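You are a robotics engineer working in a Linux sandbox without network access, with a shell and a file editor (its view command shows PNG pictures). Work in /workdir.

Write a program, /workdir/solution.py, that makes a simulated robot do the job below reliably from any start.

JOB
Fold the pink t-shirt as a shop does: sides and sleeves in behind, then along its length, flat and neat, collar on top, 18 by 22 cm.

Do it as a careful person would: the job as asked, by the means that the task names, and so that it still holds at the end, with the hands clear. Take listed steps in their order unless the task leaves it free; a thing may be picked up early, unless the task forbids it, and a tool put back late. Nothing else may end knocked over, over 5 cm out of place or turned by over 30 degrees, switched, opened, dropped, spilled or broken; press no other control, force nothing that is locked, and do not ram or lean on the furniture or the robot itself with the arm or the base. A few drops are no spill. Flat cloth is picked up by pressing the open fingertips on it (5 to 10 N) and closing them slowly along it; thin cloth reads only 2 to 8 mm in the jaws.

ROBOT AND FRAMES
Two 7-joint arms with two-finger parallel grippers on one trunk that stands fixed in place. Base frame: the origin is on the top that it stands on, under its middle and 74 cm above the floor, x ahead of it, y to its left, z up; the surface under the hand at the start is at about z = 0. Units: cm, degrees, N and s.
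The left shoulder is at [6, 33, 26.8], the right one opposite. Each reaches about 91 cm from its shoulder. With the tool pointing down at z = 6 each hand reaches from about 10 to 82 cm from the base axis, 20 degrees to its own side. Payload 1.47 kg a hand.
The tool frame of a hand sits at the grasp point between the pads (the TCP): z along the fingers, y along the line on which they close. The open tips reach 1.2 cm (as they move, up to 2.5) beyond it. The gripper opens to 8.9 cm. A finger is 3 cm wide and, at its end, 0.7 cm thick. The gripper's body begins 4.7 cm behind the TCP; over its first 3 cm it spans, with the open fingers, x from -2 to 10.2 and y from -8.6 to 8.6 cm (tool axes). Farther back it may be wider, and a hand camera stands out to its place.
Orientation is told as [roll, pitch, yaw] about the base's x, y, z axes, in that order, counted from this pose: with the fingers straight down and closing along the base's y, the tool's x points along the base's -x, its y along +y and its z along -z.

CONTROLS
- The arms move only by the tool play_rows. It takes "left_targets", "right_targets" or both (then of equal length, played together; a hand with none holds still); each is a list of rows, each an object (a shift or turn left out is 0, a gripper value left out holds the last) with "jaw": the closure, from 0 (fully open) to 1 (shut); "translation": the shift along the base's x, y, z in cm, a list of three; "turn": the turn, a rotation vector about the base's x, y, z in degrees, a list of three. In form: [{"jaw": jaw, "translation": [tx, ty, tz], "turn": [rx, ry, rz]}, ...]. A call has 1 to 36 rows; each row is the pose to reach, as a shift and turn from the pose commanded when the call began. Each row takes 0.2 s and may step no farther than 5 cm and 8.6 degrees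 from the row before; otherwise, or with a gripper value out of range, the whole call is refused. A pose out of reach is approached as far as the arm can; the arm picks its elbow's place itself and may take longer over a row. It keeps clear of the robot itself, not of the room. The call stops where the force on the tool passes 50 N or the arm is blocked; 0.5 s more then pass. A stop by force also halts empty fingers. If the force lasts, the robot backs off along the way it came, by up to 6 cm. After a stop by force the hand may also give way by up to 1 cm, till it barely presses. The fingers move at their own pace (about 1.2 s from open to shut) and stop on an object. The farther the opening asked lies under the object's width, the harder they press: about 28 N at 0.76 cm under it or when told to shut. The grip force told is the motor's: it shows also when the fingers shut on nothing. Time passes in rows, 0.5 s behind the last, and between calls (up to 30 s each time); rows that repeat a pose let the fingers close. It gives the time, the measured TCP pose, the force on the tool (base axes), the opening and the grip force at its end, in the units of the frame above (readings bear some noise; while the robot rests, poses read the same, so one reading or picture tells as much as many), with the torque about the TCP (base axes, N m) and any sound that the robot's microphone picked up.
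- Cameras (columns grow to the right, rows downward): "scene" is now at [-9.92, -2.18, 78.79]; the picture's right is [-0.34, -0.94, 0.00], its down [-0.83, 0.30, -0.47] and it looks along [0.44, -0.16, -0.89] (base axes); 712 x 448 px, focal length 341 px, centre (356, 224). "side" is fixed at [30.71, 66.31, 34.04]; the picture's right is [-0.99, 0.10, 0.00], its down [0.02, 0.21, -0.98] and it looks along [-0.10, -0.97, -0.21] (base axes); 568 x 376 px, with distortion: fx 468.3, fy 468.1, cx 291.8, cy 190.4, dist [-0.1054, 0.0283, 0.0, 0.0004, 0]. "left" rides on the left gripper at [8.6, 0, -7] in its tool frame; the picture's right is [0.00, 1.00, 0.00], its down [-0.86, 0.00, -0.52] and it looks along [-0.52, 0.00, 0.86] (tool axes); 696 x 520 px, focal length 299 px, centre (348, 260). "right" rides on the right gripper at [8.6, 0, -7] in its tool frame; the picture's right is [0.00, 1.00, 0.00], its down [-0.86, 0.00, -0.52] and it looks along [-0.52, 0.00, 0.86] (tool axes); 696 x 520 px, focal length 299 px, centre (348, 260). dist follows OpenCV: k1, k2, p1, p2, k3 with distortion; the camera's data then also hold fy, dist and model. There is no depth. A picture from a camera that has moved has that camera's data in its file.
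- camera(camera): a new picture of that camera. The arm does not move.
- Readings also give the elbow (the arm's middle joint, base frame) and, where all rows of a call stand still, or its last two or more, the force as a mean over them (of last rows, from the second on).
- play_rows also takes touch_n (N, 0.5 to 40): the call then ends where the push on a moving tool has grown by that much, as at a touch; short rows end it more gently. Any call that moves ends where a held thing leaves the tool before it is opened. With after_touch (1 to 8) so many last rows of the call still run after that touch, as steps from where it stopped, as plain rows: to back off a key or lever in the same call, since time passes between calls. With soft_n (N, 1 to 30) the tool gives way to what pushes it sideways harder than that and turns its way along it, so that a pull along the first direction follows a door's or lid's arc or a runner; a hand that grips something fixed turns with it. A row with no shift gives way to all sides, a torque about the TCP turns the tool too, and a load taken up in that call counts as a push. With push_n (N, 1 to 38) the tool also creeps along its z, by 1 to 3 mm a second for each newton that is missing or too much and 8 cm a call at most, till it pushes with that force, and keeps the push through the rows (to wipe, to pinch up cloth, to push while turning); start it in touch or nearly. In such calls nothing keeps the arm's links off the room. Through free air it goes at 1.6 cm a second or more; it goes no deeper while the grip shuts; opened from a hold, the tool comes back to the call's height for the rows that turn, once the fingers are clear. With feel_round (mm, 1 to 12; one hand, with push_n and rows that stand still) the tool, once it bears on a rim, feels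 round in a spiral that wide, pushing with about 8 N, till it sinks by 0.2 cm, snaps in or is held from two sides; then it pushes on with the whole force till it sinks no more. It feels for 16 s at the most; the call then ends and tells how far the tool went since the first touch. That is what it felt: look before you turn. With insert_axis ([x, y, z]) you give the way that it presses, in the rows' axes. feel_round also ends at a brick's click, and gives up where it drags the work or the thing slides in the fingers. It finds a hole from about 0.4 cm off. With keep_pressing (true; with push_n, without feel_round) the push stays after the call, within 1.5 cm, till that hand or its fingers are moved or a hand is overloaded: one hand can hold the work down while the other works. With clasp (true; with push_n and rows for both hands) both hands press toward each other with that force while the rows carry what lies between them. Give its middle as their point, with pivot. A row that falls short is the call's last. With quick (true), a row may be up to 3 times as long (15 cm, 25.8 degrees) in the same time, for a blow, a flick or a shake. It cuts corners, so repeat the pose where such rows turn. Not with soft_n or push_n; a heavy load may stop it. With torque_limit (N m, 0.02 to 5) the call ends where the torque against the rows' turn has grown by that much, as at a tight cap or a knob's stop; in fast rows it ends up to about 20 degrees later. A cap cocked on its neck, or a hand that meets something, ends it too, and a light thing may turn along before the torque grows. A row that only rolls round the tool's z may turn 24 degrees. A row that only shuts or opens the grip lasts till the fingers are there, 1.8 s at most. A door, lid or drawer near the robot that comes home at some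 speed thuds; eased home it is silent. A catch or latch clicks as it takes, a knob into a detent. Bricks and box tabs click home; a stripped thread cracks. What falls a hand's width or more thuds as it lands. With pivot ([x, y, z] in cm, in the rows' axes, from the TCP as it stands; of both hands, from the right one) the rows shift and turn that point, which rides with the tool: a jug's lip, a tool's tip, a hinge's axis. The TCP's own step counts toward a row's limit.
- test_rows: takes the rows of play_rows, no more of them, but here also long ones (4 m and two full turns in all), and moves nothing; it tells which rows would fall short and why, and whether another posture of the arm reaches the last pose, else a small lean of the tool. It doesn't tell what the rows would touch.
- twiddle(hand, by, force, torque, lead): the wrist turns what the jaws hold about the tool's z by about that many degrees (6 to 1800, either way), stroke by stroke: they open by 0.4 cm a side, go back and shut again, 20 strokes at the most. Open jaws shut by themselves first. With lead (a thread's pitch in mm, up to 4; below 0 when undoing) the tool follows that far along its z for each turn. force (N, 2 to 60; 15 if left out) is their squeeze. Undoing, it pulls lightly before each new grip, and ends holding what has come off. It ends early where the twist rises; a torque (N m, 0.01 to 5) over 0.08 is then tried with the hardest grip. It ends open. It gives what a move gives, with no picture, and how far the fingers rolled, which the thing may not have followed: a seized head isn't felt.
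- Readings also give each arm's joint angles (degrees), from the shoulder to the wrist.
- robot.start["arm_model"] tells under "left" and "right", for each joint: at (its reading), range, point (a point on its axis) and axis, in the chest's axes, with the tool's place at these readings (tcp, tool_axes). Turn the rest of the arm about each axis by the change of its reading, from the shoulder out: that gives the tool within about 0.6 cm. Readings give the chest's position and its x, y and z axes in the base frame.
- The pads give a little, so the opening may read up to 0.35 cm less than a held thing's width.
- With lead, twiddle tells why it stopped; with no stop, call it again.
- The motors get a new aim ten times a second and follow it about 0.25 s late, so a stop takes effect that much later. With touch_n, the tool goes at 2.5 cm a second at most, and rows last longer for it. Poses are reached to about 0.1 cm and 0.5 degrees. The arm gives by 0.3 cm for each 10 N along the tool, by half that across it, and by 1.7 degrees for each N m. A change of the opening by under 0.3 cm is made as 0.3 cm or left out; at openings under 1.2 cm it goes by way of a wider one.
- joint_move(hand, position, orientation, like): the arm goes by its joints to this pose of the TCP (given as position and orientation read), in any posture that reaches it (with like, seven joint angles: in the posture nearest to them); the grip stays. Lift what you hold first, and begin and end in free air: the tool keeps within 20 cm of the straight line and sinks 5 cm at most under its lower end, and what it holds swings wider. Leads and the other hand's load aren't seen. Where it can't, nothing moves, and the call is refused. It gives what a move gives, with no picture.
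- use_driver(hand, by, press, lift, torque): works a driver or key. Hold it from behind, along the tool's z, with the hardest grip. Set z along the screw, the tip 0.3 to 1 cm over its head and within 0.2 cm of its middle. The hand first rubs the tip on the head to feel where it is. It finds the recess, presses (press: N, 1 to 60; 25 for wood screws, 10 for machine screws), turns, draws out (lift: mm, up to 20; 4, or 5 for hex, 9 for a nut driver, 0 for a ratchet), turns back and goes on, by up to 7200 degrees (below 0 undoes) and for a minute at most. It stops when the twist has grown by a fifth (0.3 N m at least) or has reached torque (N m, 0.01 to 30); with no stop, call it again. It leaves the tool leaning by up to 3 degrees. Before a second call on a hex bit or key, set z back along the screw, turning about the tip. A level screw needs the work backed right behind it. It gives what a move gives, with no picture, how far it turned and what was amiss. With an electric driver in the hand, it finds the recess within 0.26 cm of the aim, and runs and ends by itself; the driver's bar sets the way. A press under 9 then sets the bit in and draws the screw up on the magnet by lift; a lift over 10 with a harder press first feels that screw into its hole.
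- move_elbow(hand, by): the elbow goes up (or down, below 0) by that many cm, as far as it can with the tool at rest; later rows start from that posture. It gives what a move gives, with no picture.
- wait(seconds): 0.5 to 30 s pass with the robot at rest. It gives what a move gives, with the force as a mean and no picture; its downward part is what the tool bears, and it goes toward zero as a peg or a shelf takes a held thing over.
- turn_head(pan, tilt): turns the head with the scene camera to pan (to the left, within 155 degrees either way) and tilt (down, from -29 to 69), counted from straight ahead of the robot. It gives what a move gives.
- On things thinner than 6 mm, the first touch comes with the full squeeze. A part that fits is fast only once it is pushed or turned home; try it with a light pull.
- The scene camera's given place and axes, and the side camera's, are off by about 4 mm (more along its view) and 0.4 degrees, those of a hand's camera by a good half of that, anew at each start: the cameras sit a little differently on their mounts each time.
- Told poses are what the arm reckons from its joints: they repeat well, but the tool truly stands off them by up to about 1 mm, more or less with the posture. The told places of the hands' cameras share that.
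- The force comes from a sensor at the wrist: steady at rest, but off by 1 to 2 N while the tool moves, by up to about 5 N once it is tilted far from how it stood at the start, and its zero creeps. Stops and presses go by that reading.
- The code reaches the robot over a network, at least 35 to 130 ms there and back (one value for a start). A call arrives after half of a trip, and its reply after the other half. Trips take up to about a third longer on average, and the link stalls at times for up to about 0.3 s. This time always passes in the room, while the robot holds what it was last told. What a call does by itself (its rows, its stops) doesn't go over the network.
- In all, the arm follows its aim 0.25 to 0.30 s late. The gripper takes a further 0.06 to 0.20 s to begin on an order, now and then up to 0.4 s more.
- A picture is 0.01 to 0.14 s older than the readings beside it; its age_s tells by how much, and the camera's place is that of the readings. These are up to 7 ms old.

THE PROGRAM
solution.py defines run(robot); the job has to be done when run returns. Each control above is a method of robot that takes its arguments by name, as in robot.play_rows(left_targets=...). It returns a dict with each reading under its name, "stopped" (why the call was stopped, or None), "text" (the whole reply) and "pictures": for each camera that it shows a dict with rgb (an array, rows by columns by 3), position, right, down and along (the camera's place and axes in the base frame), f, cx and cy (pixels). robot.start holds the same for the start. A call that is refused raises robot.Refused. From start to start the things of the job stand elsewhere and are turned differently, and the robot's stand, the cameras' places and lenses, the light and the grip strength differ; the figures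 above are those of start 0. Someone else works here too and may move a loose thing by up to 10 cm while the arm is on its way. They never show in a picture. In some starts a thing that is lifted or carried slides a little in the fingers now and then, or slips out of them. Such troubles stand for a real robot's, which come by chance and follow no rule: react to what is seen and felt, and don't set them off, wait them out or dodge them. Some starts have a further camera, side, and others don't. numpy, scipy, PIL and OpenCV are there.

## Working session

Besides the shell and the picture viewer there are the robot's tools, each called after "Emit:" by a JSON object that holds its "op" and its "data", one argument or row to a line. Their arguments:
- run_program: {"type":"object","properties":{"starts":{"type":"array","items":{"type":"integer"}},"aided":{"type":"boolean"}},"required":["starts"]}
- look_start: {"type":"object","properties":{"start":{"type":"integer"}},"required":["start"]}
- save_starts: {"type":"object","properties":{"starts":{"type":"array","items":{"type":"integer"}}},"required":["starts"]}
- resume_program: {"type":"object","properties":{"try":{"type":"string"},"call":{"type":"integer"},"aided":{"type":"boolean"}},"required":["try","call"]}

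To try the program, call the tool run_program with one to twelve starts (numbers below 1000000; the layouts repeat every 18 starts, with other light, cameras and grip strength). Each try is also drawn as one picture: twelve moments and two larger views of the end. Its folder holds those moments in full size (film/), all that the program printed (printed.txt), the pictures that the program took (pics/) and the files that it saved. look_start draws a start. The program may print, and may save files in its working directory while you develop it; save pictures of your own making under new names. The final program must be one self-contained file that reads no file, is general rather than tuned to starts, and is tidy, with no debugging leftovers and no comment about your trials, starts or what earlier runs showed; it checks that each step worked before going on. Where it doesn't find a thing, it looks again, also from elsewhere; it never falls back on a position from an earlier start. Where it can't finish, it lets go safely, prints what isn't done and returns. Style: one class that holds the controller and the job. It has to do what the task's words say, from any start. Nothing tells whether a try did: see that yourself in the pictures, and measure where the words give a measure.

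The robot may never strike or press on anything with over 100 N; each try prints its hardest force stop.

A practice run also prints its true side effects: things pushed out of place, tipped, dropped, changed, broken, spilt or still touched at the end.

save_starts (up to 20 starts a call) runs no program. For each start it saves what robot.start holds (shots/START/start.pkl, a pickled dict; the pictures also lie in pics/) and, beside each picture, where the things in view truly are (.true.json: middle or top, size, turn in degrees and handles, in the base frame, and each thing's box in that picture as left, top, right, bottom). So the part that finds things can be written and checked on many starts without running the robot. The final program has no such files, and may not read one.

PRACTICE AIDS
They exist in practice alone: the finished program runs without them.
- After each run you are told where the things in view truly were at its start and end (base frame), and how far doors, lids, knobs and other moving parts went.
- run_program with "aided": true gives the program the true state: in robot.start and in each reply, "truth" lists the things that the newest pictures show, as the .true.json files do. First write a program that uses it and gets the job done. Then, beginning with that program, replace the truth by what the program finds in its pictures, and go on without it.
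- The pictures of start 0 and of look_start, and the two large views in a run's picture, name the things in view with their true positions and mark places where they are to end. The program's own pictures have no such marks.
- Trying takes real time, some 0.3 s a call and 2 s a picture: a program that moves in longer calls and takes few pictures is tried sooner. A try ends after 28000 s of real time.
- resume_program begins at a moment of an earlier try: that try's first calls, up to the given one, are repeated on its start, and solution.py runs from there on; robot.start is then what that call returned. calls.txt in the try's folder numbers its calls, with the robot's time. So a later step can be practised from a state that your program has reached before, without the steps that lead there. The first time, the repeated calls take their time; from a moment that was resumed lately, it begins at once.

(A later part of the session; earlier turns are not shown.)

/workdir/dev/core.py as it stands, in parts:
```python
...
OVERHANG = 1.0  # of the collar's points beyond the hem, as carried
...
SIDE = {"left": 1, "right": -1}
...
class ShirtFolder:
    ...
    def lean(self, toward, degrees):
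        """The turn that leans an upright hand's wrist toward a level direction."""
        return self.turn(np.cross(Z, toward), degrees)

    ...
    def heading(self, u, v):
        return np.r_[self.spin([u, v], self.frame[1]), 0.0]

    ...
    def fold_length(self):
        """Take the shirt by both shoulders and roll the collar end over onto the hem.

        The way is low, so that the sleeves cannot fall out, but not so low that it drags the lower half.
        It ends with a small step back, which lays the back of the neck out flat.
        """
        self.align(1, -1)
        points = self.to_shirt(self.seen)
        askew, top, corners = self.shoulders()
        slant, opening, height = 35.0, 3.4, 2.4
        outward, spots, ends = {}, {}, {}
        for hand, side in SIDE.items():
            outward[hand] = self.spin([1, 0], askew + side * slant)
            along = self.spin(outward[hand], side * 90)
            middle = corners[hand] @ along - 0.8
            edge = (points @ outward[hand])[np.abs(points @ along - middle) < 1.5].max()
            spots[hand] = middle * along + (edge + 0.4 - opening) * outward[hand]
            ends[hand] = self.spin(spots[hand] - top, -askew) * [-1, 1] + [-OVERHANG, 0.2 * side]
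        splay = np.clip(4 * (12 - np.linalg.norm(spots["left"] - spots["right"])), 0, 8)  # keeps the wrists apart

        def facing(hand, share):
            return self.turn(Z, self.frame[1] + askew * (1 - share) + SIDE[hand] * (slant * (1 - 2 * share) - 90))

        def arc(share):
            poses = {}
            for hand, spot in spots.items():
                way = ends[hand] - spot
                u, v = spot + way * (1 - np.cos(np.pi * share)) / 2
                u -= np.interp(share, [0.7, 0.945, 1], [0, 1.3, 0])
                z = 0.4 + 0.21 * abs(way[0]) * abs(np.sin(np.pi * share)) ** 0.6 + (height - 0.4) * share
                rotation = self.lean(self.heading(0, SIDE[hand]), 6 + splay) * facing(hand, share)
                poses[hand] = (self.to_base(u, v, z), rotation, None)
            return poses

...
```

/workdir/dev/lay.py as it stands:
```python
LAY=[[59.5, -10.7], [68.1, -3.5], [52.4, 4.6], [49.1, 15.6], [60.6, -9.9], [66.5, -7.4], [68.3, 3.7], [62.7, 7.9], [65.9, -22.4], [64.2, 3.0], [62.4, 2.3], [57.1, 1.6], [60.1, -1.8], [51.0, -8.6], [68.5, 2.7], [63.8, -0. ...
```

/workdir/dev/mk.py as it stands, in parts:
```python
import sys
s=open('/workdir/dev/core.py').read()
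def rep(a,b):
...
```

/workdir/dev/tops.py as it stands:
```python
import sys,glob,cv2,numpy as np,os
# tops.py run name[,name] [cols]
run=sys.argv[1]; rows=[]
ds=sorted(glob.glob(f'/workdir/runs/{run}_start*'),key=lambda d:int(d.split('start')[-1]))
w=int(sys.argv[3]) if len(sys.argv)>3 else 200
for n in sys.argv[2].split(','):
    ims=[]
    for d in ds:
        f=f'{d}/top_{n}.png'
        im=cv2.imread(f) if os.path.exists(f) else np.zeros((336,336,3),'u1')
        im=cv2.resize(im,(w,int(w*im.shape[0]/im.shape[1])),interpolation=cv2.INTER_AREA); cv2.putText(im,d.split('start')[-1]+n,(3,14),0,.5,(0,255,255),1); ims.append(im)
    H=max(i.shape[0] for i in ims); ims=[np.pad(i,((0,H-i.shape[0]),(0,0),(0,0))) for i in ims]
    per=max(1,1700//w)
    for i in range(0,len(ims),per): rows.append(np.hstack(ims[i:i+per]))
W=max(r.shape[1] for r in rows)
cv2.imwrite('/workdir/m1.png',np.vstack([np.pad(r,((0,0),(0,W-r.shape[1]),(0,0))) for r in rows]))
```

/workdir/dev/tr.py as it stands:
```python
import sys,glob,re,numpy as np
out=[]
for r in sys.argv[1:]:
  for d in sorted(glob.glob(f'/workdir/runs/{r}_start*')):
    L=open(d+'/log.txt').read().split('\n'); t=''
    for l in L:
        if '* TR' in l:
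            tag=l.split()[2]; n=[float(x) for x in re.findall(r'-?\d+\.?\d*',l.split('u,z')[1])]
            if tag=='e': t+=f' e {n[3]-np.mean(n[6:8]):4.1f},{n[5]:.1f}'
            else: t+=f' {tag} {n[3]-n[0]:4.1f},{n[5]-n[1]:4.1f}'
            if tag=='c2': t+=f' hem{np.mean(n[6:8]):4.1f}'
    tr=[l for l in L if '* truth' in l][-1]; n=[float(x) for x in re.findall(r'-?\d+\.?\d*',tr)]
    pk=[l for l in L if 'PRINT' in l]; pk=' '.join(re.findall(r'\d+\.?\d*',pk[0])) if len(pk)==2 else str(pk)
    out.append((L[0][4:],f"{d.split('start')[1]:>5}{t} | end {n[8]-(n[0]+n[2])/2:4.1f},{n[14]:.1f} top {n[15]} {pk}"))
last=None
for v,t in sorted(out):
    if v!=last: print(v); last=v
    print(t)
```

Emit:
{"op": "run_program", "data": {
  "starts": [5024,5006,170,5010,5026,5028,163,5043,5042,5040,5044,5050],
  "aided": true
}}

```text
start 5024: the program ran to its end; ended at 177 s after 115 calls; force stops 0; side effects: none; picture: runs/037_start5024/film.png
truly, at the start (base frame, cm): pink t-shirt middle [33.1, -1.6, 0.2], its own corners (two of the hem, then the upper outer ends) [[16.1, -24.5, 0.2], [6.0, 7.2, 0.2], [36.4, 25.9, 0.3], [51.7, -22.2, 0.3]], the middle of its top edge [52.4, 4.6, 0.2], 100% lying open
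truly, at the end (base frame, cm): pink t-shirt middle [24.8, 0.7, 1.2], its own corners (two of the hem, then the upper outer ends) [[14.2, -3.0, 1.6], [14.6, 3.2, 1.7], [21.8, -5.3, 1.4], [23.3, 4.8, 0.9]], the middle of its top edge [14.3, 1.1, 0.9], 27% lying open
The packet measures 18.3 by 21.7 cm and fills 94% of that rectangle.
The shirt is folded.

start 5006: the program ran to its end; ended at 181 s after 115 calls; force stops 0; side effects: none; picture: runs/037_start5006/film.png
truly, at the start (base frame, cm): pink t-shirt middle [33.1, -1.6, 0.2], its own corners (two of the hem, then the upper outer ends) [[16.1, -24.5, 0.2], [6.0, 7.2, 0.2], [36.4, 25.9, 0.3], [51.7, -22.2, 0.3]], the middle of its top edge [52.4, 4.6, 0.2], 100% lying open
truly, at the end (base frame, cm): pink t-shirt middle [24.5, 0.7, 1.2], its own corners (two of the hem, then the upper outer ends) [[13.9, -1.7, 1.2], [14.6, 2.2, 1.6], [21.4, -5.5, 1.5], [26.0, 2.5, 1.4]], the middle of its top edge [13.8, 0.3, 1.5], 26% lying open
The packet measures 18.3 by 21.9 cm and fills 91% of that rectangle.
The shirt is folded.

start 170: the program ran to its end; ended at 180 s after 115 calls; force stops 0; side effects: none; picture: runs/037_start170/film.png
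truly, at the start (base frame, cm): pink t-shirt middle [46.9, -15.5, 0.2], its own corners (two of the hem, then the upper outer ends) [[19.4, -23.3, 0.2], [30.8, 8.0, 0.2], [66.3, 4.3, 0.3], [49.0, -43.1, 0.4]], the middle of its top edge [65.9, -22.4, 0.2], 100% lying open
truly, at the end (base frame, cm): pink t-shirt middle [30.0, 0.2, 1.2], its own corners (two of the hem, then the upper outer ends) [[19.2, -1.5, 1.0], [20.3, 2.7, 1.6], [26.2, -5.2, 1.6], [28.7, 5.2, 0.9]], the middle of its top edge [19.2, 0.5, 1.0], 26% lying open
The packet measures 18.4 by 21.7 cm and fills 92% of that rectangle.
The shirt is folded.

start 5010: the program ran to its end; ended at 180 s after 115 calls; force stops 0; side effects: none; picture: runs/037_start5010/film.png
truly, at the start (base frame, cm): pink t-shirt middle [48.2, 0.9, 0.2], its own corners (two of the hem, then the upper outer ends) [[27.6, -18.8, 0.2], [23.0, 14.2, 0.2], [56.1, 27.5, 0.3], [63.0, -22.5, 0.3]], the middle of its top edge [68.3, 3.7, 0.2], 100% lying open
truly, at the end (base frame, cm): pink t-shirt middle [30.5, 0.8, 1.2], its own corners (two of the hem, then the upper outer ends) [[19.7, -3.5, 1.1], [20.5, 2.6, 1.7], [27.4, -5.0, 1.7], [32.5, 2.6, 0.6]], the middle of its top edge [20.2, 0.4, 0.9], 26% lying open
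The packet measures 18.9 by 21.6 cm and fills 92% of that rectangle.
The shirt is folded.

start 5026: the program ran to its end; ended at 179 s after 115 calls; force stops 0; side effects: none; picture: runs/037_start5026/film.png
truly, at the start (base frame, cm): pink t-shirt middle [40.7, -6.0, 0.2], its own corners (two of the hem, then the upper outer ends) [[14.8, -17.9, 0.2], [21.1, 14.7, 0.2], [56.8, 16.6, 0.3], [47.2, -33.0, 0.3]], the middle of its top edge [60.6, -9.9, 0.2], 100% lying open
truly, at the end (base frame, cm): pink t-shirt middle [29.6, 0.9, 1.2], its own corners (two of the hem, then the upper outer ends) [[18.9, -1.2, 1.5], [18.8, 2.6, 1.8], [27.3, -5.4, 1.7], [27.2, 5.5, 0.9]], the middle of its top edge [19.2, 1.0, 1.7], 25% lying open
The packet measures 18.4 by 21.9 cm and fills 92% of that rectangle.
The shirt is folded.

start 5028: the program ran to its end; ended at 178 s after 115 calls; force stops 0; side effects: none; picture: runs/037_start5028/film.png
truly, at the start (base frame, cm): pink t-shirt middle [48.2, 0.9, 0.2], its own corners (two of the hem, then the upper outer ends) [[27.6, -18.8, 0.2], [23.0, 14.2, 0.2], [56.1, 27.5, 0.3], [63.0, -22.5, 0.3]], the middle of its top edge [68.3, 3.7, 0.2], 100% lying open
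truly, at the end (base frame, cm): pink t-shirt middle [30.3, 1.5, 1.3], its own corners (two of the hem, then the upper outer ends) [[19.8, -0.8, 1.8], [19.0, 3.9, 1.7], [27.9, -4.2, 1.6], [30.9, 4.0, 1.7]], the middle of its top edge [20.4, 1.8, 1.3], 26% lying open
The packet measures 18.2 by 21.1 cm and fills 95% of that rectangle.
The shirt is folded.

start 163: the program ran to its end; ended at 179 s after 115 calls; force stops 0; side effects: none; picture: runs/037_start163/film.png
truly, at the start (base frame, cm): pink t-shirt middle [47.9, -2.0, 0.2], its own corners (two of the hem, then the upper outer ends) [[23.6, -17.0, 0.2], [26.0, 16.2, 0.2], [61.2, 22.3, 0.3], [57.6, -28.0, 0.3]], the middle of its top edge [68.1, -3.5, 0.2], 100% lying open
truly, at the end (base frame, cm): pink t-shirt middle [29.0, 0.0, 1.1], its own corners (two of the hem, then the upper outer ends) [[18.0, -3.8, 1.5], [19.3, -0.1, 1.4], [26.6, -6.2, 1.4], [27.6, 3.9, 0.9]], the middle of its top edge [18.7, -1.6, 1.5], 27% lying open
The packet measures 19.3 by 21.6 cm and fills 92% of that rectangle.
The shirt is folded.

start 5043: the program ran to its end; ended at 183 s after 115 calls; force stops 0; side effects: none; picture: runs/037_start5043/film.png
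truly, at the start (base frame, cm): pink t-shirt middle [30.7, 7.2, 0.2], its own corners (two of the hem, then the upper outer ends) [[16.6, -17.6, 0.2], [2.7, 12.6, 0.2], [30.5, 34.9, 0.3], [51.6, -11.0, 0.2]], the middle of its top edge [49.1, 15.6, 0.2], 100% lying open
truly, at the end (base frame, cm): pink t-shirt middle [24.2, 1.3, 1.2], its own corners (two of the hem, then the upper outer ends) [[13.9, -1.2, 1.5], [13.2, 3.8, 1.8], [22.0, -4.7, 1.4], [25.9, 1.3, 0.9]], the middle of its top edge [13.9, 1.7, 0.9], 26% lying open
The packet measures 18.3 by 21.2 cm and fills 94% of that rectangle.
The shirt is folded.

start 5042: the program ran to its end; ended at 181 s after 115 calls; force stops 0; side effects: none; picture: runs/037_start5042/film.png
truly, at the start (base frame, cm): pink t-shirt middle [33.1, -1.6, 0.2], its own corners (two of the hem, then the upper outer ends) [[16.1, -24.5, 0.2], [6.0, 7.2, 0.2], [36.4, 25.9, 0.3], [51.7, -22.2, 0.3]], the middle of its top edge [52.4, 4.6, 0.2], 100% lying open
truly, at the end (base frame, cm): pink t-shirt middle [25.5, 1.1, 1.2], its own corners (two of the hem, then the upper outer ends) [[14.1, -2.1, 2.1], [14.5, 3.0, 1.6], [22.8, -4.9, 1.4], [24.5, 5.3, 0.9]], the middle of its top edge [16.7, 1.4, 1.3], 26% lying open
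The packet measures 18.4 by 21.7 cm and fills 95% of that rectangle.
The shirt is folded.

start 5040: the program ran to its end; ended at 177 s after 115 calls; force stops 0; side effects: none; picture: runs/037_start5040/film.png
truly, at the start (base frame, cm): pink t-shirt middle [39.4, -8.0, 0.2], its own corners (two of the hem, then the upper outer ends) [[14.2, -21.4, 0.2], [18.7, 11.6, 0.2], [54.2, 15.5, 0.3], [47.4, -34.5, 0.3]], the middle of its top edge [59.5, -10.7, 0.2], 100% lying open
truly, at the end (base frame, cm): pink t-shirt middle [29.2, 0.3, 1.2], its own corners (two of the hem, then the upper outer ends) [[18.3, -2.7, 1.1], [19.3, 3.6, 1.6], [26.1, -5.7, 1.5], [29.2, 3.6, 0.8]], the middle of its top edge [18.6, 0.5, 0.8], 27% lying open
The packet measures 19.2 by 21.6 cm and fills 90% of that rectangle.
The shirt is folded.

start 5044: the program ran to its end; ended at 186 s after 115 calls; force stops 0; side effects: none; picture: runs/037_start5044/film.png
truly, at the start (base frame, cm): pink t-shirt middle [40.7, -6.0, 0.2], its own corners (two of the hem, then the upper outer ends) [[14.8, -17.9, 0.2], [21.1, 14.7, 0.2], [56.8, 16.6, 0.3], [47.2, -33.0, 0.3]], the middle of its top edge [60.6, -9.9, 0.2], 100% lying open
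truly, at the end (base frame, cm): pink t-shirt middle [29.5, 1.3, 1.2], its own corners (two of the hem, then the upper outer ends) [[18.7, -2.6, 1.2], [18.6, 1.9, 1.8], [28.1, -4.9, 1.4], [30.9, 3.3, 1.6]], the middle of its top edge [19.6, 1.1, 1.2], 27% lying open
The packet measures 18.8 by 21.1 cm and fills 94% of that rectangle.
The shirt is folded.

start 5050: the program ran to its end; ended at 176 s after 115 calls; force stops 0; side effects: none; picture: runs/037_start5050/film.png
truly, at the start (base frame, cm): pink t-shirt middle [42.1, 2.0, 0.2], its own corners (two of the hem, then the upper outer ends) [[19.2, -14.9, 0.2], [18.8, 18.4, 0.2], [53.3, 27.4, 0.3], [53.8, -23.0, 0.2]], the middle of its top edge [62.4, 2.3, 0.2], 100% lying open
truly, at the end (base frame, cm): pink t-shirt middle [30.5, 0.8, 1.2], its own corners (two of the hem, then the upper outer ends) [[19.5, -2.6, 1.5], [20.1, 2.9, 1.7], [27.9, -5.4, 1.5], [29.7, 5.5, 0.9]], the middle of its top edge [20.0, 0.8, 1.1], 27% lying open
The packet measures 18.3 by 21.6 cm and fills 94% of that rectangle.
The shirt is folded.
```

```bash
cd /workdir; python3 dev/tr.py 037; python3 dev/tops.py 037 z 200
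```

```text
{'ps': [0.3, 0.6, 0.945, 1], 'pv': [0, -15, -15, -6], 'over': 0.5}
  163 a  2.2, 0.1 b -1.9, 0.9 c2 -2.0, 1.0 hem-0.6 c3 -2.1, 0.7 e  0.0,1.6 | end  0.1,1.5 top 2.8 19.3 21.6 92
  170 a  2.2,-0.3 b -0.0, 0.9 c2 -1.0, 0.8 hem 0.1 c3 -1.1, 1.0 e -0.5,1.2 | end -0.6,1.0 top 3.3 18.4 21.7 92
 5006 a  2.1,-0.5 b -0.5, 0.8 c2 -1.7, 0.3 hem 0.2 c3 -2.0, 0.2 e -0.5,1.5 | end -0.4,1.5 top 3.4 18.3 21.9 91
 5010 a  2.3,-0.4 b  0.4, 0.7 c2 -1.1, 0.8 hem-0.3 c3 -2.3, 0.2 e  0.2,0.7 | end  0.1,0.9 top 3.1 18.9 21.6 92
 5024 a  2.3,-1.1 b  2.1,-0.9 c2  2.1,-0.5 hem 0.1 c3  1.0, 0.8 e -0.1,0.8 | end -0.1,0.9 top 3.2 18.3 21.7 94
 5026 a  2.0,-0.5 b  0.6, 0.7 c2 -1.0, 0.8 hem-0.1 c3 -1.9, 0.3 e  0.2,1.6 | end  0.4,1.7 top 3.3 18.4 21.9 92
 5028 a  2.5,-1.5 b  1.9, 1.0 c2  1.5, 1.1 hem-0.6 c3 -1.2, 0.6 e  1.4,1.4 | end  1.0,1.3 top 3.4 18.2 21.1 95
 5040 a  2.5,-1.1 b  1.5, 0.9 c2 -2.1,-1.1 hem-0.2 c3 -2.6,-0.6 e -0.2,0.8 | end -0.2,0.8 top 3.2 19.2 21.6 90
 5042 a  2.4,-1.6 b  1.4, 0.1 c2 -0.9,-1.9 hem-0.6 c3 -0.7,-0.8 e  2.6,1.3 | end  2.5,1.3 top 3.1 18.4 21.7 95
 5043 a  2.0,-1.3 b -1.0, 0.6 c2 -1.7,-0.1 hem-0.6 c3 -2.4,-0.2 e  0.5,0.7 | end  0.4,0.9 top 3.2 18.3 21.2 94
 5044 a  2.3,-0.3 b  1.7, 0.1 c2 -0.5, 0.7 hem-0.9 c3 -1.8, 0.3 e  0.9,1.2 | end  1.0,1.2 top 3.1 18.8 21.1 94
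 5050 a  2.2,-1.9 b  2.8,-0.7 c2  2.8,-0.3 hem 0.1 c3  1.9, 0.6 e  0.0,1.0 | end  0.2,1.1 top 3.1 18.3 21.6 94
```

View /workdir/m1.png

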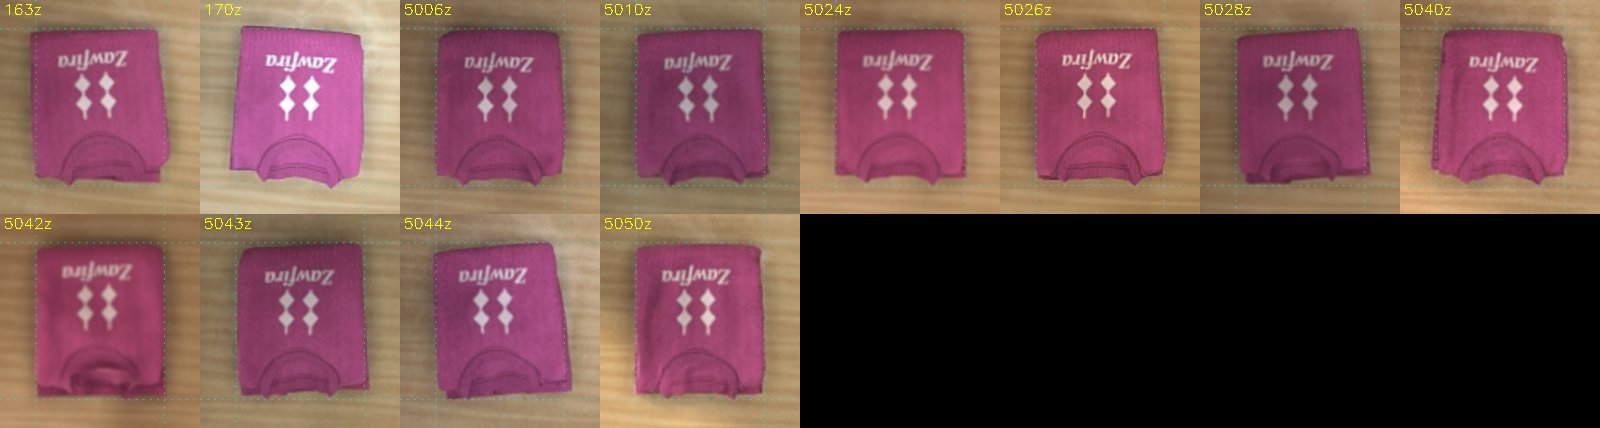

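```bash
cd /workdir; python3 dev/mk.py "[dict(ps=[0.25,0.6,0.945,1],pv=[0,-22,-22,-10],over=0.3,height=2.55),dict(ps=[0.3,0.6,0.945,1],pv=[0,-15,-15,-6],over=0.5,spread=0.5)]"
```

```text
(no output)
```

Emit:
{"op": "run_program", "data": {
  "starts": [5042,5040,5028,5024,5044,5050,5043,5045,5047,5049,5051,5053],
  "aided": true
}}

```text
start 5042: the program ran to its end; ended at 183 s after 115 calls; force stops 0; side effects: none; picture: runs/038_start5042/film.png
truly, at the start (base frame, cm): pink t-shirt middle [33.1, -1.6, 0.2], its own corners (two of the hem, then the upper outer ends) [[16.1, -24.5, 0.2], [6.0, 7.2, 0.2], [36.4, 25.9, 0.3], [51.7, -22.2, 0.3]], the middle of its top edge [52.4, 4.6, 0.2], 100% lying open
truly, at the end (base frame, cm): pink t-shirt middle [24.1, 1.4, 1.2], its own corners (two of the hem, then the upper outer ends) [[13.8, -1.2, 1.2], [13.0, 4.4, 1.7], [21.7, -4.9, 1.4], [22.1, 5.9, 0.9]], the middle of its top edge [14.4, 2.0, 0.6], 27% lying open
The packet measures 18.5 by 21.7 cm and fills 93% of that rectangle.
The shirt is folded.

start 5040: the program ran to its end; ended at 179 s after 115 calls; force stops 0; side effects: none; picture: runs/038_start5040/film.png
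truly, at the start (base frame, cm): pink t-shirt middle [39.4, -8.0, 0.2], its own corners (two of the hem, then the upper outer ends) [[14.2, -21.4, 0.2], [18.7, 11.6, 0.2], [54.2, 15.5, 0.3], [47.4, -34.5, 0.3]], the middle of its top edge [59.5, -10.7, 0.2], 100% lying open
truly, at the end (base frame, cm): pink t-shirt middle [30.3, 0.9, 1.3], its own corners (two of the hem, then the upper outer ends) [[20.2, 0.1, 1.5], [20.1, 3.2, 1.7], [27.0, -5.1, 1.5], [32.0, 2.7, 0.8]], the middle of its top edge [19.8, 1.4, 1.8], 26% lying open
The packet measures 18.2 by 21.5 cm and fills 92% of that rectangle.
The shirt is folded.

start 5028: the program ran to its end; ended at 177 s after 115 calls; force stops 0; side effects: none; picture: runs/038_start5028/film.png
truly, at the start (base frame, cm): pink t-shirt middle [48.2, 0.9, 0.2], its own corners (two of the hem, then the upper outer ends) [[27.6, -18.8, 0.2], [23.0, 14.2, 0.2], [56.1, 27.5, 0.3], [63.0, -22.5, 0.3]], the middle of its top edge [68.3, 3.7, 0.2], 100% lying open
truly, at the end (base frame, cm): pink t-shirt middle [30.6, 1.3, 1.3], its own corners (two of the hem, then the upper outer ends) [[20.6, -1.1, 2.2], [20.5, 4.1, 1.7], [28.3, -4.8, 1.4], [32.3, 1.7, 1.6]], the middle of its top edge [20.0, 1.7, 1.1], 26% lying open
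The packet measures 18.0 by 21.6 cm and fills 92% of that rectangle.
The shirt is folded.

start 5024: the program ran to its end; ended at 176 s after 115 calls; force stops 0; side effects: none; picture: runs/038_start5024/film.png
truly, at the start (base frame, cm): pink t-shirt middle [33.1, -1.6, 0.2], its own corners (two of the hem, then the upper outer ends) [[16.1, -24.5, 0.2], [6.0, 7.2, 0.2], [36.4, 25.9, 0.3], [51.7, -22.2, 0.3]], the middle of its top edge [52.4, 4.6, 0.2], 100% lying open
truly, at the end (base frame, cm): pink t-shirt middle [25.0, 0.7, 1.2], its own corners (two of the hem, then the upper outer ends) [[14.3, -2.3, 1.7], [14.9, 3.0, 1.6], [21.9, -5.2, 1.5], [23.4, 4.8, 0.9]], the middle of its top edge [14.5, 1.2, 1.1], 26% lying open
The packet measures 18.4 by 21.8 cm and fills 91% of that rectangle.
The shirt is folded.

start 5044: the program ran to its end; ended at 188 s after 115 calls; force stops 0; side effects: none; picture: runs/038_start5044/film.png
truly, at the start (base frame, cm): pink t-shirt middle [40.7, -6.0, 0.2], its own corners (two of the hem, then the upper outer ends) [[14.8, -17.9, 0.2], [21.1, 14.7, 0.2], [56.8, 16.6, 0.3], [47.2, -33.0, 0.3]], the middle of its top edge [60.6, -9.9, 0.2], 100% lying open
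truly, at the end (base frame, cm): pink t-shirt middle [29.6, 0.8, 1.2], its own corners (two of the hem, then the upper outer ends) [[18.9, -2.6, 1.7], [18.9, 2.8, 1.8], [26.9, -5.5, 1.5], [30.3, 2.6, 0.7]], the middle of its top edge [19.5, 1.0, 1.3], 25% lying open
The packet measures 18.7 by 21.3 cm and fills 91% of that rectangle.
The shirt is folded.

start 5050: the program ran to its end; ended at 176 s after 115 calls; force stops 0; side effects: none; picture: runs/038_start5050/film.png
truly, at the start (base frame, cm): pink t-shirt middle [42.1, 2.0, 0.2], its own corners (two of the hem, then the upper outer ends) [[19.2, -14.9, 0.2], [18.8, 18.4, 0.2], [53.3, 27.4, 0.3], [53.8, -23.0, 0.2]], the middle of its top edge [62.4, 2.3, 0.2], 100% lying open
truly, at the end (base frame, cm): pink t-shirt middle [30.3, 0.8, 1.2], its own corners (two of the hem, then the upper outer ends) [[19.7, -2.2, 1.7], [20.2, 2.6, 1.7], [27.4, -5.1, 1.5], [29.9, 4.6, 0.9]], the middle of its top edge [19.8, 0.7, 1.5], 27% lying open
The packet measures 18.5 by 21.7 cm and fills 93% of that rectangle.
The shirt is folded.

start 5043: the program ran to its end; ended at 177 s after 115 calls; force stops 0; side effects: none; picture: runs/038_start5043/film.png
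truly, at the start (base frame, cm): pink t-shirt middle [30.7, 7.2, 0.2], its own corners (two of the hem, then the upper outer ends) [[16.6, -17.6, 0.2], [2.7, 12.6, 0.2], [30.5, 34.9, 0.3], [51.6, -11.0, 0.2]], the middle of its top edge [49.1, 15.6, 0.2], 100% lying open
truly, at the end (base frame, cm): pink t-shirt middle [24.1, 1.2, 1.2], its own corners (two of the hem, then the upper outer ends) [[13.7, -1.5, 1.7], [13.0, 2.7, 1.6], [22.3, -5.4, 1.5], [22.1, 5.1, 0.9]], the middle of its top edge [13.8, 2.4, 1.7], 27% lying open
The packet measures 18.4 by 21.6 cm and fills 94% of that rectangle.
The shirt is folded.

start 5045: the program ran to its end; ended at 189 s after 115 calls; force stops 0; side effects: none; picture: runs/038_start5045/film.png
truly, at the start (base frame, cm): pink t-shirt middle [47.1, -1.7, 0.2], its own corners (two of the hem, then the upper outer ends) [[20.2, -11.1, 0.2], [29.6, 20.9, 0.2], [65.3, 19.3, 0.3], [50.9, -29.1, 0.3]], the middle of its top edge [66.5, -7.4, 0.2], 100% lying open
truly, at the end (base frame, cm): pink t-shirt middle [30.7, 1.3, 1.2], its own corners (two of the hem, then the upper outer ends) [[20.1, -0.9, 2.0], [20.0, 2.8, 1.6], [28.1, -4.1, 1.7], [30.8, 5.2, 0.8]], the middle of its top edge [20.5, 1.4, 1.7], 26% lying open
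The packet measures 18.3 by 21.5 cm and fills 94% of that rectangle.
The shirt is folded.

start 5047: the program ran to its end; ended at 186 s after 115 calls; force stops 0; side effects: none; picture: runs/038_start5047/film.png
truly, at the start (base frame, cm): pink t-shirt middle [43.1, 2.9, 0.2], its own corners (two of the hem, then the upper outer ends) [[24.8, -19.0, 0.2], [16.5, 13.2, 0.2], [47.9, 30.1, 0.3], [60.5, -18.7, 0.3]], the middle of its top edge [62.7, 7.9, 0.2], 100% lying open
truly, at the end (base frame, cm): pink t-shirt middle [30.4, 0.9, 1.2], its own corners (two of the hem, then the upper outer ends) [[19.8, -0.6, 1.7], [20.4, 3.8, 1.6], [28.1, -5.4, 1.5], [32.7, 2.0, 0.6]], the middle of its top edge [19.8, 1.4, 1.6], 25% lying open
The packet measures 18.6 by 21.8 cm and fills 93% of that rectangle.
The shirt is folded.

start 5049: the program ran to its end; ended at 180 s after 115 calls; force stops 0; side effects: none; picture: runs/038_start5049/film.png
truly, at the start (base frame, cm): pink t-shirt middle [44.4, -1.5, 0.2], its own corners (two of the hem, then the upper outer ends) [[25.5, -22.8, 0.2], [18.1, 9.7, 0.2], [50.1, 25.7, 0.3], [61.1, -23.6, 0.3]], the middle of its top edge [64.2, 3.0, 0.2], 100% lying open
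truly, at the end (base frame, cm): pink t-shirt middle [29.1, 1.7, 1.2], its own corners (two of the hem, then the upper outer ends) [[18.5, -1.3, 1.0], [18.5, 2.4, 1.5], [27.3, -4.8, 1.6], [28.4, 5.4, 0.8]], the middle of its top edge [18.6, 1.4, 1.2], 25% lying open
The packet measures 18.6 by 22.1 cm and fills 91% of that rectangle.
The shirt is folded.

start 5051: the program ran to its end; ended at 176 s after 115 calls; force stops 0; side effects: none; picture: runs/038_start5051/film.png
truly, at the start (base frame, cm): pink t-shirt middle [37.1, -1.7, 0.2], its own corners (two of the hem, then the upper outer ends) [[16.9, -21.9, 0.2], [11.6, 11.0, 0.2], [44.4, 25.1, 0.3], [52.5, -24.7, 0.3]], the middle of its top edge [57.1, 1.6, 0.2], 100% lying open
truly, at the end (base frame, cm): pink t-shirt middle [24.9, 0.8, 1.1], its own corners (two of the hem, then the upper outer ends) [[14.0, -1.3, 1.1], [14.5, 2.5, 1.5], [22.3, -5.4, 1.6], [23.4, 6.1, 0.9]], the middle of its top edge [14.6, 0.6, 1.0], 26% lying open
The packet measures 18.3 by 21.7 cm and fills 94% of that rectangle.
The shirt is folded.

start 5053: the program ran to its end; ended at 184 s after 115 calls; force stops 0; side effects: none; picture: runs/038_start5053/film.png
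truly, at the start (base frame, cm): pink t-shirt middle [30.8, -6.7, 0.2], its own corners (two of the hem, then the upper outer ends) [[6.2, -21.0, 0.2], [9.4, 12.1, 0.2], [44.7, 17.4, 0.3], [39.8, -32.9, 0.3]], the middle of its top edge [51.0, -8.6, 0.2], 100% lying open
truly, at the end (base frame, cm): pink t-shirt middle [29.8, 0.7, 1.2], its own corners (two of the hem, then the upper outer ends) [[18.6, -1.1, 1.1], [19.1, 2.6, 1.7], [27.0, -5.5, 1.5], [29.6, 4.5, 0.8]], the middle of its top edge [19.6, 1.0, 1.3], 25% lying open
The packet measures 18.3 by 21.6 cm and fills 94% of that rectangle.
The shirt is folded.
```

```bash
cd /workdir; python3 dev/tr.py 038; python3 dev/tops.py 038 z 200
```

```text
{'ps': [0.25, 0.6, 0.945, 1], 'pv': [0, -22, -22, -10], 'over': 0.3, 'height': 2.55}
 5024 a  2.2,-1.3 b  2.2,-0.9 c2  2.0,-0.5 hem-0.2 c3  1.9, 0.4 e -0.2,0.8 | end -0.2,1.1 top 3.1 18.4 21.8 91
 5028 a  2.6,-1.0 b  0.8, 0.7 c2  0.2, 1.0 hem 0.4 c3 -1.0, 1.3 e -0.5,0.8 | end -0.5,1.1 top 3.1 18.0 21.6 92
 5040 a  2.3,-1.5 b  2.2,-1.5 c2  2.3,-1.3 hem 0.0 c3  1.7, 0.5 e -0.5,1.8 | end -0.4,1.8 top 3.2 18.2 21.5 92
 5042 a  2.2,-0.9 b  0.0, 0.3 c2 -1.3,-1.7 hem-0.5 c3 -1.3,-1.2 e  1.5,0.6 | end  1.0,0.6 top 3.0 18.5 21.7 93
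 5044 a  3.0,-0.6 b  0.9,-0.0 c2 -2.7, 0.5 hem-0.8 c3 -2.7, 0.2 e  0.6,1.0 | end  0.6,1.3 top 3.3 18.7 21.3 91
 5050 a  2.1,-1.1 b  0.5, 0.4 c2 -2.0,-0.2 hem 0.2 c3 -2.1,-0.2 e -0.1,1.4 | end -0.1,1.5 top 3.0 18.5 21.7 93
{'ps': [0.3, 0.6, 0.945, 1], 'pv': [0, -15, -15, -6], 'over': 0.5, 'spread': 0.5}
 5043 a  2.2,-0.7 b -0.5, 0.9 c2 -1.1, 0.9 hem-0.9 c3 -1.8, 0.6 e  0.3,1.6 | end  0.5,1.7 top 3.1 18.4 21.6 94
 5045 a  2.1,-1.2 b -0.3, 0.7 c2 -1.4, 0.4 hem 0.2 c3 -1.8, 0.1 e  0.4,1.5 | end  0.4,1.7 top 3.2 18.3 21.5 94
 5047 a  1.9,-2.0 b  1.4,-0.0 c2  0.7, 0.4 hem 0.2 c3  0.6, 0.8 e -0.3,1.5 | end -0.3,1.6 top 3.0 18.6 21.8 93
 5049 a  2.0,-0.9 b  0.1, 0.6 c2 -0.8, 0.5 hem-0.2 c3 -1.2, 0.5 e  0.2,1.2 | end  0.1,1.2 top 3.1 18.6 22.1 91
 5051 a  2.6,-1.3 b  2.3,-0.1 c2  0.3, 0.7 hem-0.2 c3 -1.9, 0.2 e  0.3,0.9 | end  0.4,1.0 top 3.1 18.3 21.7 94
 5053 a  2.1,-1.0 b  1.6, 0.1 c2  0.9, 0.5 hem-1.0 c3  0.6, 0.8 e  0.6,1.3 | end  0.7,1.3 top 3.3 18.3 21.6 94
```

View /workdir/m1.png

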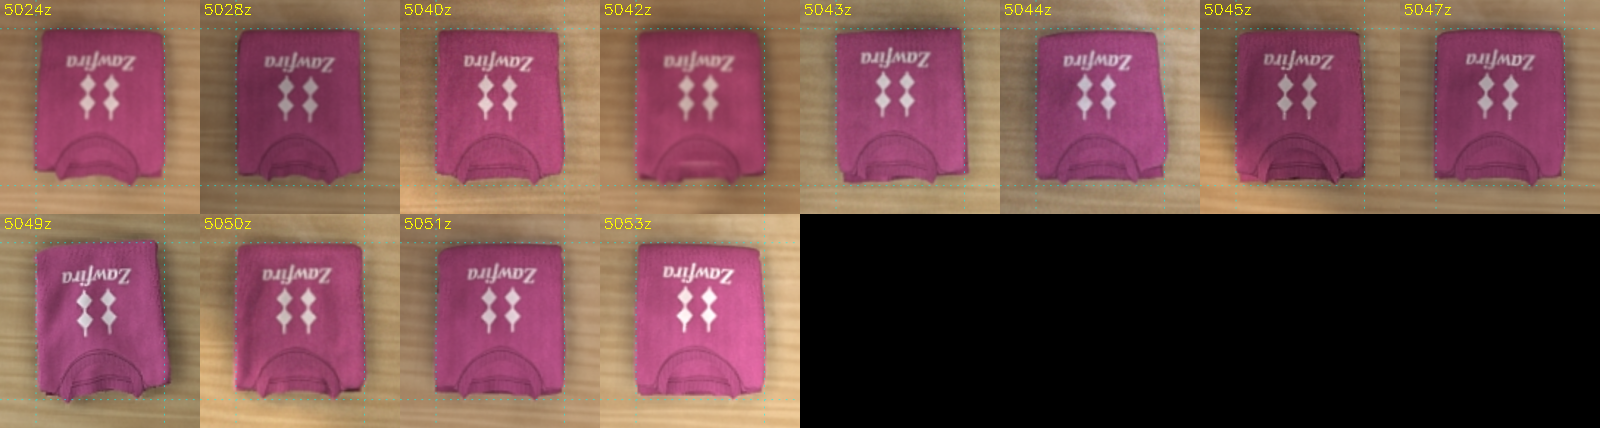

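```bash
cd /workdir; cp dev/core.py dev/core_032.py; python3 - <<'E'
s=open('dev/core.py').read()
def rep(a,b):
    global s
    assert s.count(a)==1,a
    s=s.replace(a,b)
rep("        It ends with a small step back, which lays the back of the neck out flat.\n",
    "        The wrists trail behind the fingertips, which keeps the back of the neck from drooping and rolling under.\n")
rep("35.0, 3.4, 2.4","35.0, 3.4, 2.5")
rep("[-OVERHANG, 0.2 * side]","[-OVERHANG, 0.4 * side]")
rep("[0, 1.3, 0])","[0, 0.4, 0])")
rep('''                rotation = self.lean(self.heading(0, SIDE[hand]), 6 + splay) * facing(hand, share)
''','''                trail = self.lean(self.heading(1, 0), np.interp(share, [0.3, 0.6, 0.945, 1], [0, 18, 18, 8]))
                rotation = trail * self.lean(self.heading(0, SIDE[hand]), 6 + splay) * facing(hand, share)
''')
open('dev/core.py','w').write(s)
E
awk 'length>120{print FILENAME": "FNR": "length}' dev/core.py; cp dev/core.py solution.py; sed -n '/def fold_length/,$p' solution.py
```

```text
    def fold_length(self):
        """Take the shirt by both shoulders and roll the collar end over onto the hem.

        The way is low, so that the sleeves cannot fall out, but not so low that it drags the lower half.
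        The wrists trail behind the fingertips, which keeps the back of the neck from drooping and rolling under.
        """
        self.align(1, -1)
        points = self.to_shirt(self.seen)
        askew, top, corners = self.shoulders()
        slant, opening, height = 35.0, 3.4, 2.5
        outward, spots, ends = {}, {}, {}
        for hand, side in SIDE.items():
            outward[hand] = self.spin([1, 0], askew + side * slant)
            along = self.spin(outward[hand], side * 90)
            middle = corners[hand] @ along - 0.8
            edge = (points @ outward[hand])[np.abs(points @ along - middle) < 1.5].max()
            spots[hand] = middle * along + (edge + 0.4 - opening) * outward[hand]
            ends[hand] = self.spin(spots[hand] - top, -askew) * [-1, 1] + [-OVERHANG, 0.4 * side]
        splay = np.clip(4 * (12 - np.linalg.norm(spots["left"] - spots["right"])), 0, 8)  # keeps the wrists apart

        def facing(hand, share):
            return self.turn(Z, self.frame[1] + askew * (1 - share) + SIDE[hand] * (slant * (1 - 2 * share) - 90))

        def arc(share):
            poses = {}
            for hand, spot in spots.items():
                way = ends[hand] - spot
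                u, v = spot + way * (1 - np.cos(np.pi * share)) / 2
                u -= np.interp(share, [0.7, 0.945, 1], [0, 0.4, 0])
                z = 0.4 + 0.21 * abs(way[0]) * abs(np.sin(np.pi * share)) ** 0.6 + (height - 0.4) * share
                trail = self.lean(self.heading(1, 0), np.interp(share, [0.3, 0.6, 0.945, 1], [0, 18, 18, 8]))
                rotation = trail * self.lean(self.heading(0, SIDE[hand]), 6 + splay) * facing(hand, share)
                poses[hand] = (self.to_base(u, v, z), rotation, None)
            return poses

        grips = {}
        for hand, side in SIDE.items():
            way = self.heading(*outward[hand])
            rotation = self.lean(self.heading(0, side), splay) * self.lean(way, 5) * facing(hand, 0)
            grips[hand] = (self.to_base(*spots[hand], 0.4), way, rotation, opening)
        self.pinch(grips, 2.0, 8)
        self.carry(arc, 0, 0.1)
        self.carry(arc, 0.1, 0.78)
        self.follow_hem()
        self.carry(arc, 0.78, 1)
        reach = np.clip(self.frame[0][0] - 9.5, 3, 6.5)  # short of the robot's mast
        strokes = {h: self.heading(*self.spin([-reach, 0], -25 * SIDE[h])) - 0.2 * Z for h in HANDS}
        self.lay_down(arc(1), dict.fromkeys(HANDS, 5.0), strokes)
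        self.measure_packet(4.0)

    def pat(self):
        """Press the shoulders, the sides and the fold flat."""
        def poses(u):
            return {h: (self.to_base(u, SIDE[h] * 6.6, 1.5), self.turn(Z, self.frame[1] - 90 * SIDE[h]), 1.5)
                    for h in HANDS}

        self.hover(poses(LENGTH / 2), 4)
        for u in (2.8, LENGTH / 2, LENGTH - 3):
            above = self.shifted(poses(u), 4 * Z)
            self.move(above)
            self.press(poses(u), 8, rows=5)
            self.move(above)

    def inspect(self):
        """Measure the finished packet, and leave the hands clear of it."""
        report = self.measure_packet(2.0)
        self.rest("left")
        print(f"The packet measures {report}.")

    def attempt(self, fold, *arguments):
        """Do a fold; after a mishap, let go, see how the shirt lies and try again."""
        shape = self.to_shirt(self.seen)
        for spare in reversed(range(TRIES)):
            try:
                self.square_up()
                fold(*arguments)
                return
            except self.mishaps as trouble:
                if not spare:
                    raise
                self.let_go()
                self.locate()
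                if not self.track(shape):
                    raise
                print(f"Trying again: {trouble}.")

    def run(self):
        steps = [
            ("finding the shirt", self.find),
            ("the left side's fold", lambda: self.attempt(self.fold_side, "left")),
            ("the right side's fold", lambda: self.attempt(self.fold_side, "right")),
            ("the fold along the length", lambda: self.attempt(self.fold_length)),
            ("patting it flat", self.pat),
            ("a neat packet of the right size", self.inspect),
        ]
        for index, (_, step) in enumerate(steps):
            try:
                step()
            except self.mishaps as trouble:
                print(f"Stopped: {trouble}. Not done: {', '.join(name for name, _ in steps[index:])}.")
                with suppress(*self.mishaps):
                    self.let_go()
                return
        print("The shirt is folded.")


def run(robot):
    ShirtFolder(robot).run()
```

Emit:
{"op": "run_program", "data": {
  "starts": [6012,6013,6014,6015,6016,6017,6018,6019,6020,6021,6022,6023]
}}

```text
start 6012: the program ran to its end; ended at 176 s after 108 calls; force stops 0; side effects: none; picture: runs/039_start6012/film.png
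truly, at the start (base frame, cm): pink t-shirt middle [39.4, -8.0, 0.2], its own corners (two of the hem, then the upper outer ends) [[14.2, -21.4, 0.2], [18.7, 11.6, 0.2], [54.2, 15.5, 0.3], [47.4, -34.5, 0.3]], the middle of its top edge [59.5, -10.7, 0.2], 100% lying open
truly, at the end (base frame, cm): pink t-shirt middle [27.5, 1.2, 1.2], its own corners (two of the hem, then the upper outer ends) [[16.2, -3.8, 1.9], [15.8, 1.5, 1.7], [26.3, -5.0, 1.5], [29.1, 3.8, 0.8]], the middle of its top edge [18.2, 0.5, 1.0], 27% lying open
The packet measures 18.7 by 22.0 cm and fills 94% of that rectangle.
The shirt is folded.

start 6013: the program ran to its end; ended at 183 s after 108 calls; force stops 0; side effects: none; picture: runs/039_start6013/film.png
truly, at the start (base frame, cm): pink t-shirt middle [47.9, -2.0, 0.2], its own corners (two of the hem, then the upper outer ends) [[23.6, -17.0, 0.2], [26.0, 16.2, 0.2], [61.2, 22.3, 0.3], [57.6, -28.0, 0.3]], the middle of its top edge [68.1, -3.5, 0.2], 100% lying open
truly, at the end (base frame, cm): pink t-shirt middle [30.1, 0.0, 1.1], its own corners (two of the hem, then the upper outer ends) [[19.3, -3.2, 1.6], [20.3, 1.6, 1.5], [27.3, -6.3, 1.5], [29.7, 3.3, 0.8]], the middle of its top edge [19.6, -0.1, 1.3], 28% lying open
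The packet measures 18.9 by 21.8 cm and fills 92% of that rectangle.
The shirt is folded.

start 6014: the program ran to its end; ended at 184 s after 108 calls; force stops 0; side effects: none; picture: runs/039_start6014/film.png
truly, at the start (base frame, cm): pink t-shirt middle [33.1, -1.6, 0.2], its own corners (two of the hem, then the upper outer ends) [[16.1, -24.5, 0.2], [6.0, 7.2, 0.2], [36.4, 25.9, 0.3], [51.7, -22.2, 0.3]], the middle of its top edge [52.4, 4.6, 0.2], 100% lying open
truly, at the end (base frame, cm): pink t-shirt middle [24.1, 1.1, 1.2], its own corners (two of the hem, then the upper outer ends) [[13.8, -0.8, 2.1], [13.3, 3.8, 1.7], [21.4, -5.3, 1.5], [22.7, 6.0, 0.9]], the middle of its top edge [13.9, 1.4, 1.3], 26% lying open
The packet measures 18.4 by 21.7 cm and fills 93% of that rectangle.
The shirt is folded.

start 6015: the program ran to its end; ended at 182 s after 108 calls; force stops 0; side effects: none; picture: runs/039_start6015/film.png
truly, at the start (base frame, cm): pink t-shirt middle [30.7, 7.2, 0.2], its own corners (two of the hem, then the upper outer ends) [[16.6, -17.6, 0.2], [2.7, 12.6, 0.2], [30.5, 34.9, 0.3], [51.6, -11.0, 0.2]], the middle of its top edge [49.1, 15.6, 0.2], 100% lying open
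truly, at the end (base frame, cm): pink t-shirt middle [24.1, 1.1, 1.2], its own corners (two of the hem, then the upper outer ends) [[12.7, -3.1, 1.8], [13.1, 1.9, 1.6], [23.4, -5.3, 1.5], [25.4, 2.4, 1.3]], the middle of its top edge [14.4, 1.3, 1.9], 27% lying open
The packet measures 18.8 by 21.7 cm and fills 93% of that rectangle.
The shirt is folded.

start 6016: the program ran to its end; ended at 174 s after 108 calls; force stops 0; side effects: none; picture: runs/039_start6016/film.png
truly, at the start (base frame, cm): pink t-shirt middle [40.7, -6.0, 0.2], its own corners (two of the hem, then the upper outer ends) [[14.8, -17.9, 0.2], [21.1, 14.7, 0.2], [56.8, 16.6, 0.3], [47.2, -33.0, 0.3]], the middle of its top edge [60.6, -9.9, 0.2], 100% lying open
truly, at the end (base frame, cm): pink t-shirt middle [29.8, 0.7, 1.2], its own corners (two of the hem, then the upper outer ends) [[18.9, -1.3, 1.3], [19.1, 2.6, 1.7], [27.1, -5.5, 1.7], [31.6, 1.7, 1.7]], the middle of its top edge [19.5, 1.0, 1.5], 25% lying open
The packet measures 18.3 by 21.7 cm and fills 92% of that rectangle.
The shirt is folded.

start 6017: the program ran to its end; ended at 183 s after 108 calls; force stops 0; side effects: none; picture: runs/039_start6017/film.png
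truly, at the start (base frame, cm): pink t-shirt middle [47.1, -1.7, 0.2], its own corners (two of the hem, then the upper outer ends) [[20.2, -11.1, 0.2], [29.6, 20.9, 0.2], [65.3, 19.3, 0.3], [50.9, -29.1, 0.3]], the middle of its top edge [66.5, -7.4, 0.2], 100% lying open
truly, at the end (base frame, cm): pink t-shirt middle [29.8, 1.0, 1.2], its own corners (two of the hem, then the upper outer ends) [[19.1, -0.5, 1.5], [19.5, 4.2, 1.6], [26.9, -5.3, 1.4], [31.0, 2.9, 1.5]], the middle of its top edge [19.6, 1.0, 1.3], 26% lying open
The packet measures 18.7 by 21.5 cm and fills 90% of that rectangle.
The shirt is folded.

start 6018: the program ran to its end; ended at 179 s after 108 calls; force stops 0; side effects: none; picture: runs/039_start6018/film.png
truly, at the start (base frame, cm): pink t-shirt middle [48.2, 0.9, 0.2], its own corners (two of the hem, then the upper outer ends) [[27.6, -18.8, 0.2], [23.0, 14.2, 0.2], [56.1, 27.5, 0.3], [63.0, -22.5, 0.3]], the middle of its top edge [68.3, 3.7, 0.2], 100% lying open
truly, at the end (base frame, cm): pink t-shirt middle [30.4, 0.9, 1.2], its own corners (two of the hem, then the upper outer ends) [[19.9, -1.0, 1.2], [20.6, 2.8, 1.6], [27.3, -5.0, 1.6], [31.3, 2.1, 1.2]], the middle of its top edge [21.2, 1.2, 0.9], 26% lying open
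The packet measures 18.7 by 21.4 cm and fills 91% of that rectangle.
The shirt is folded.

start 6019: the program ran to its end; ended at 178 s after 108 calls; force stops 0; side effects: none; picture: runs/039_start6019/film.png
truly, at the start (base frame, cm): pink t-shirt middle [43.1, 2.9, 0.2], its own corners (two of the hem, then the upper outer ends) [[24.8, -19.0, 0.2], [16.5, 13.2, 0.2], [47.9, 30.1, 0.3], [60.5, -18.7, 0.3]], the middle of its top edge [62.7, 7.9, 0.2], 100% lying open
truly, at the end (base frame, cm): pink t-shirt middle [29.1, 0.6, 1.2], its own corners (two of the hem, then the upper outer ends) [[19.3, -1.3, 1.4], [19.6, 2.4, 1.7], [25.4, -4.6, 1.6], [28.5, 4.5, 0.9]], the middle of its top edge [19.2, 0.6, 0.7], 26% lying open
The packet measures 18.7 by 21.7 cm and fills 92% of that rectangle.
The shirt is folded.

start 6020: the program ran to its end; ended at 188 s after 108 calls; force stops 0; side effects: none; picture: runs/039_start6020/film.png
truly, at the start (base frame, cm): pink t-shirt middle [46.9, -15.5, 0.2], its own corners (two of the hem, then the upper outer ends) [[19.4, -23.3, 0.2], [30.8, 8.0, 0.2], [66.3, 4.3, 0.3], [49.0, -43.1, 0.4]], the middle of its top edge [65.9, -22.4, 0.2], 100% lying open
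truly, at the end (base frame, cm): pink t-shirt middle [29.9, 0.6, 1.2], its own corners (two of the hem, then the upper outer ends) [[19.5, -0.8, 1.4], [19.9, 2.7, 1.5], [26.1, -4.1, 2.0], [30.4, 3.9, 0.9]], the middle of its top edge [18.9, 0.3, 1.5], 26% lying open
The packet measures 18.6 by 22.1 cm and fills 92% of that rectangle.
The shirt is folded.

start 6021: the program ran to its end; ended at 174 s after 108 calls; force stops 0; side effects: none; picture: runs/039_start6021/film.png
truly, at the start (base frame, cm): pink t-shirt middle [44.4, -1.5, 0.2], its own corners (two of the hem, then the upper outer ends) [[25.5, -22.8, 0.2], [18.1, 9.7, 0.2], [50.1, 25.7, 0.3], [61.1, -23.6, 0.3]], the middle of its top edge [64.2, 3.0, 0.2], 100% lying open
truly, at the end (base frame, cm): pink t-shirt middle [30.5, 0.7, 1.2], its own corners (two of the hem, then the upper outer ends) [[19.5, -3.3, 1.6], [19.8, 2.2, 1.7], [27.9, -5.1, 1.5], [29.3, 3.4, 0.8]], the middle of its top edge [20.3, 0.5, 1.5], 26% lying open
The packet measures 19.4 by 21.4 cm and fills 92% of that rectangle.
The shirt is folded.

start 6022: the program ran to its end; ended at 175 s after 108 calls; force stops 0; side effects: none; picture: runs/039_start6022/film.png
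truly, at the start (base frame, cm): pink t-shirt middle [42.1, 2.0, 0.2], its own corners (two of the hem, then the upper outer ends) [[19.2, -14.9, 0.2], [18.8, 18.4, 0.2], [53.3, 27.4, 0.3], [53.8, -23.0, 0.2]], the middle of its top edge [62.4, 2.3, 0.2], 100% lying open
truly, at the end (base frame, cm): pink t-shirt middle [29.0, 0.7, 1.2], its own corners (two of the hem, then the upper outer ends) [[18.7, -3.1, 1.4], [18.5, 2.7, 1.2], [26.8, -5.7, 1.4], [27.2, 4.3, 0.9]], the middle of its top edge [18.2, 1.1, 0.9], 27% lying open
The packet measures 18.9 by 21.9 cm and fills 91% of that rectangle.
The shirt is folded.

start 6023: the program ran to its end; ended at 182 s after 108 calls; force stops 0; side effects: none; picture: runs/039_start6023/film.png
truly, at the start (base frame, cm): pink t-shirt middle [37.1, -1.7, 0.2], its own corners (two of the hem, then the upper outer ends) [[16.9, -21.9, 0.2], [11.6, 11.0, 0.2], [44.4, 25.1, 0.3], [52.5, -24.7, 0.3]], the middle of its top edge [57.1, 1.6, 0.2], 100% lying open
truly, at the end (base frame, cm): pink t-shirt middle [23.7, 1.1, 1.2], its own corners (two of the hem, then the upper outer ends) [[13.9, -1.1, 1.0], [14.0, 2.6, 1.6], [20.4, -4.7, 1.4], [24.0, 3.8, 0.9]], the middle of its top edge [12.9, 0.6, 0.7], 26% lying open
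The packet measures 18.5 by 21.6 cm and fills 91% of that rectangle.
The shirt is folded.
```

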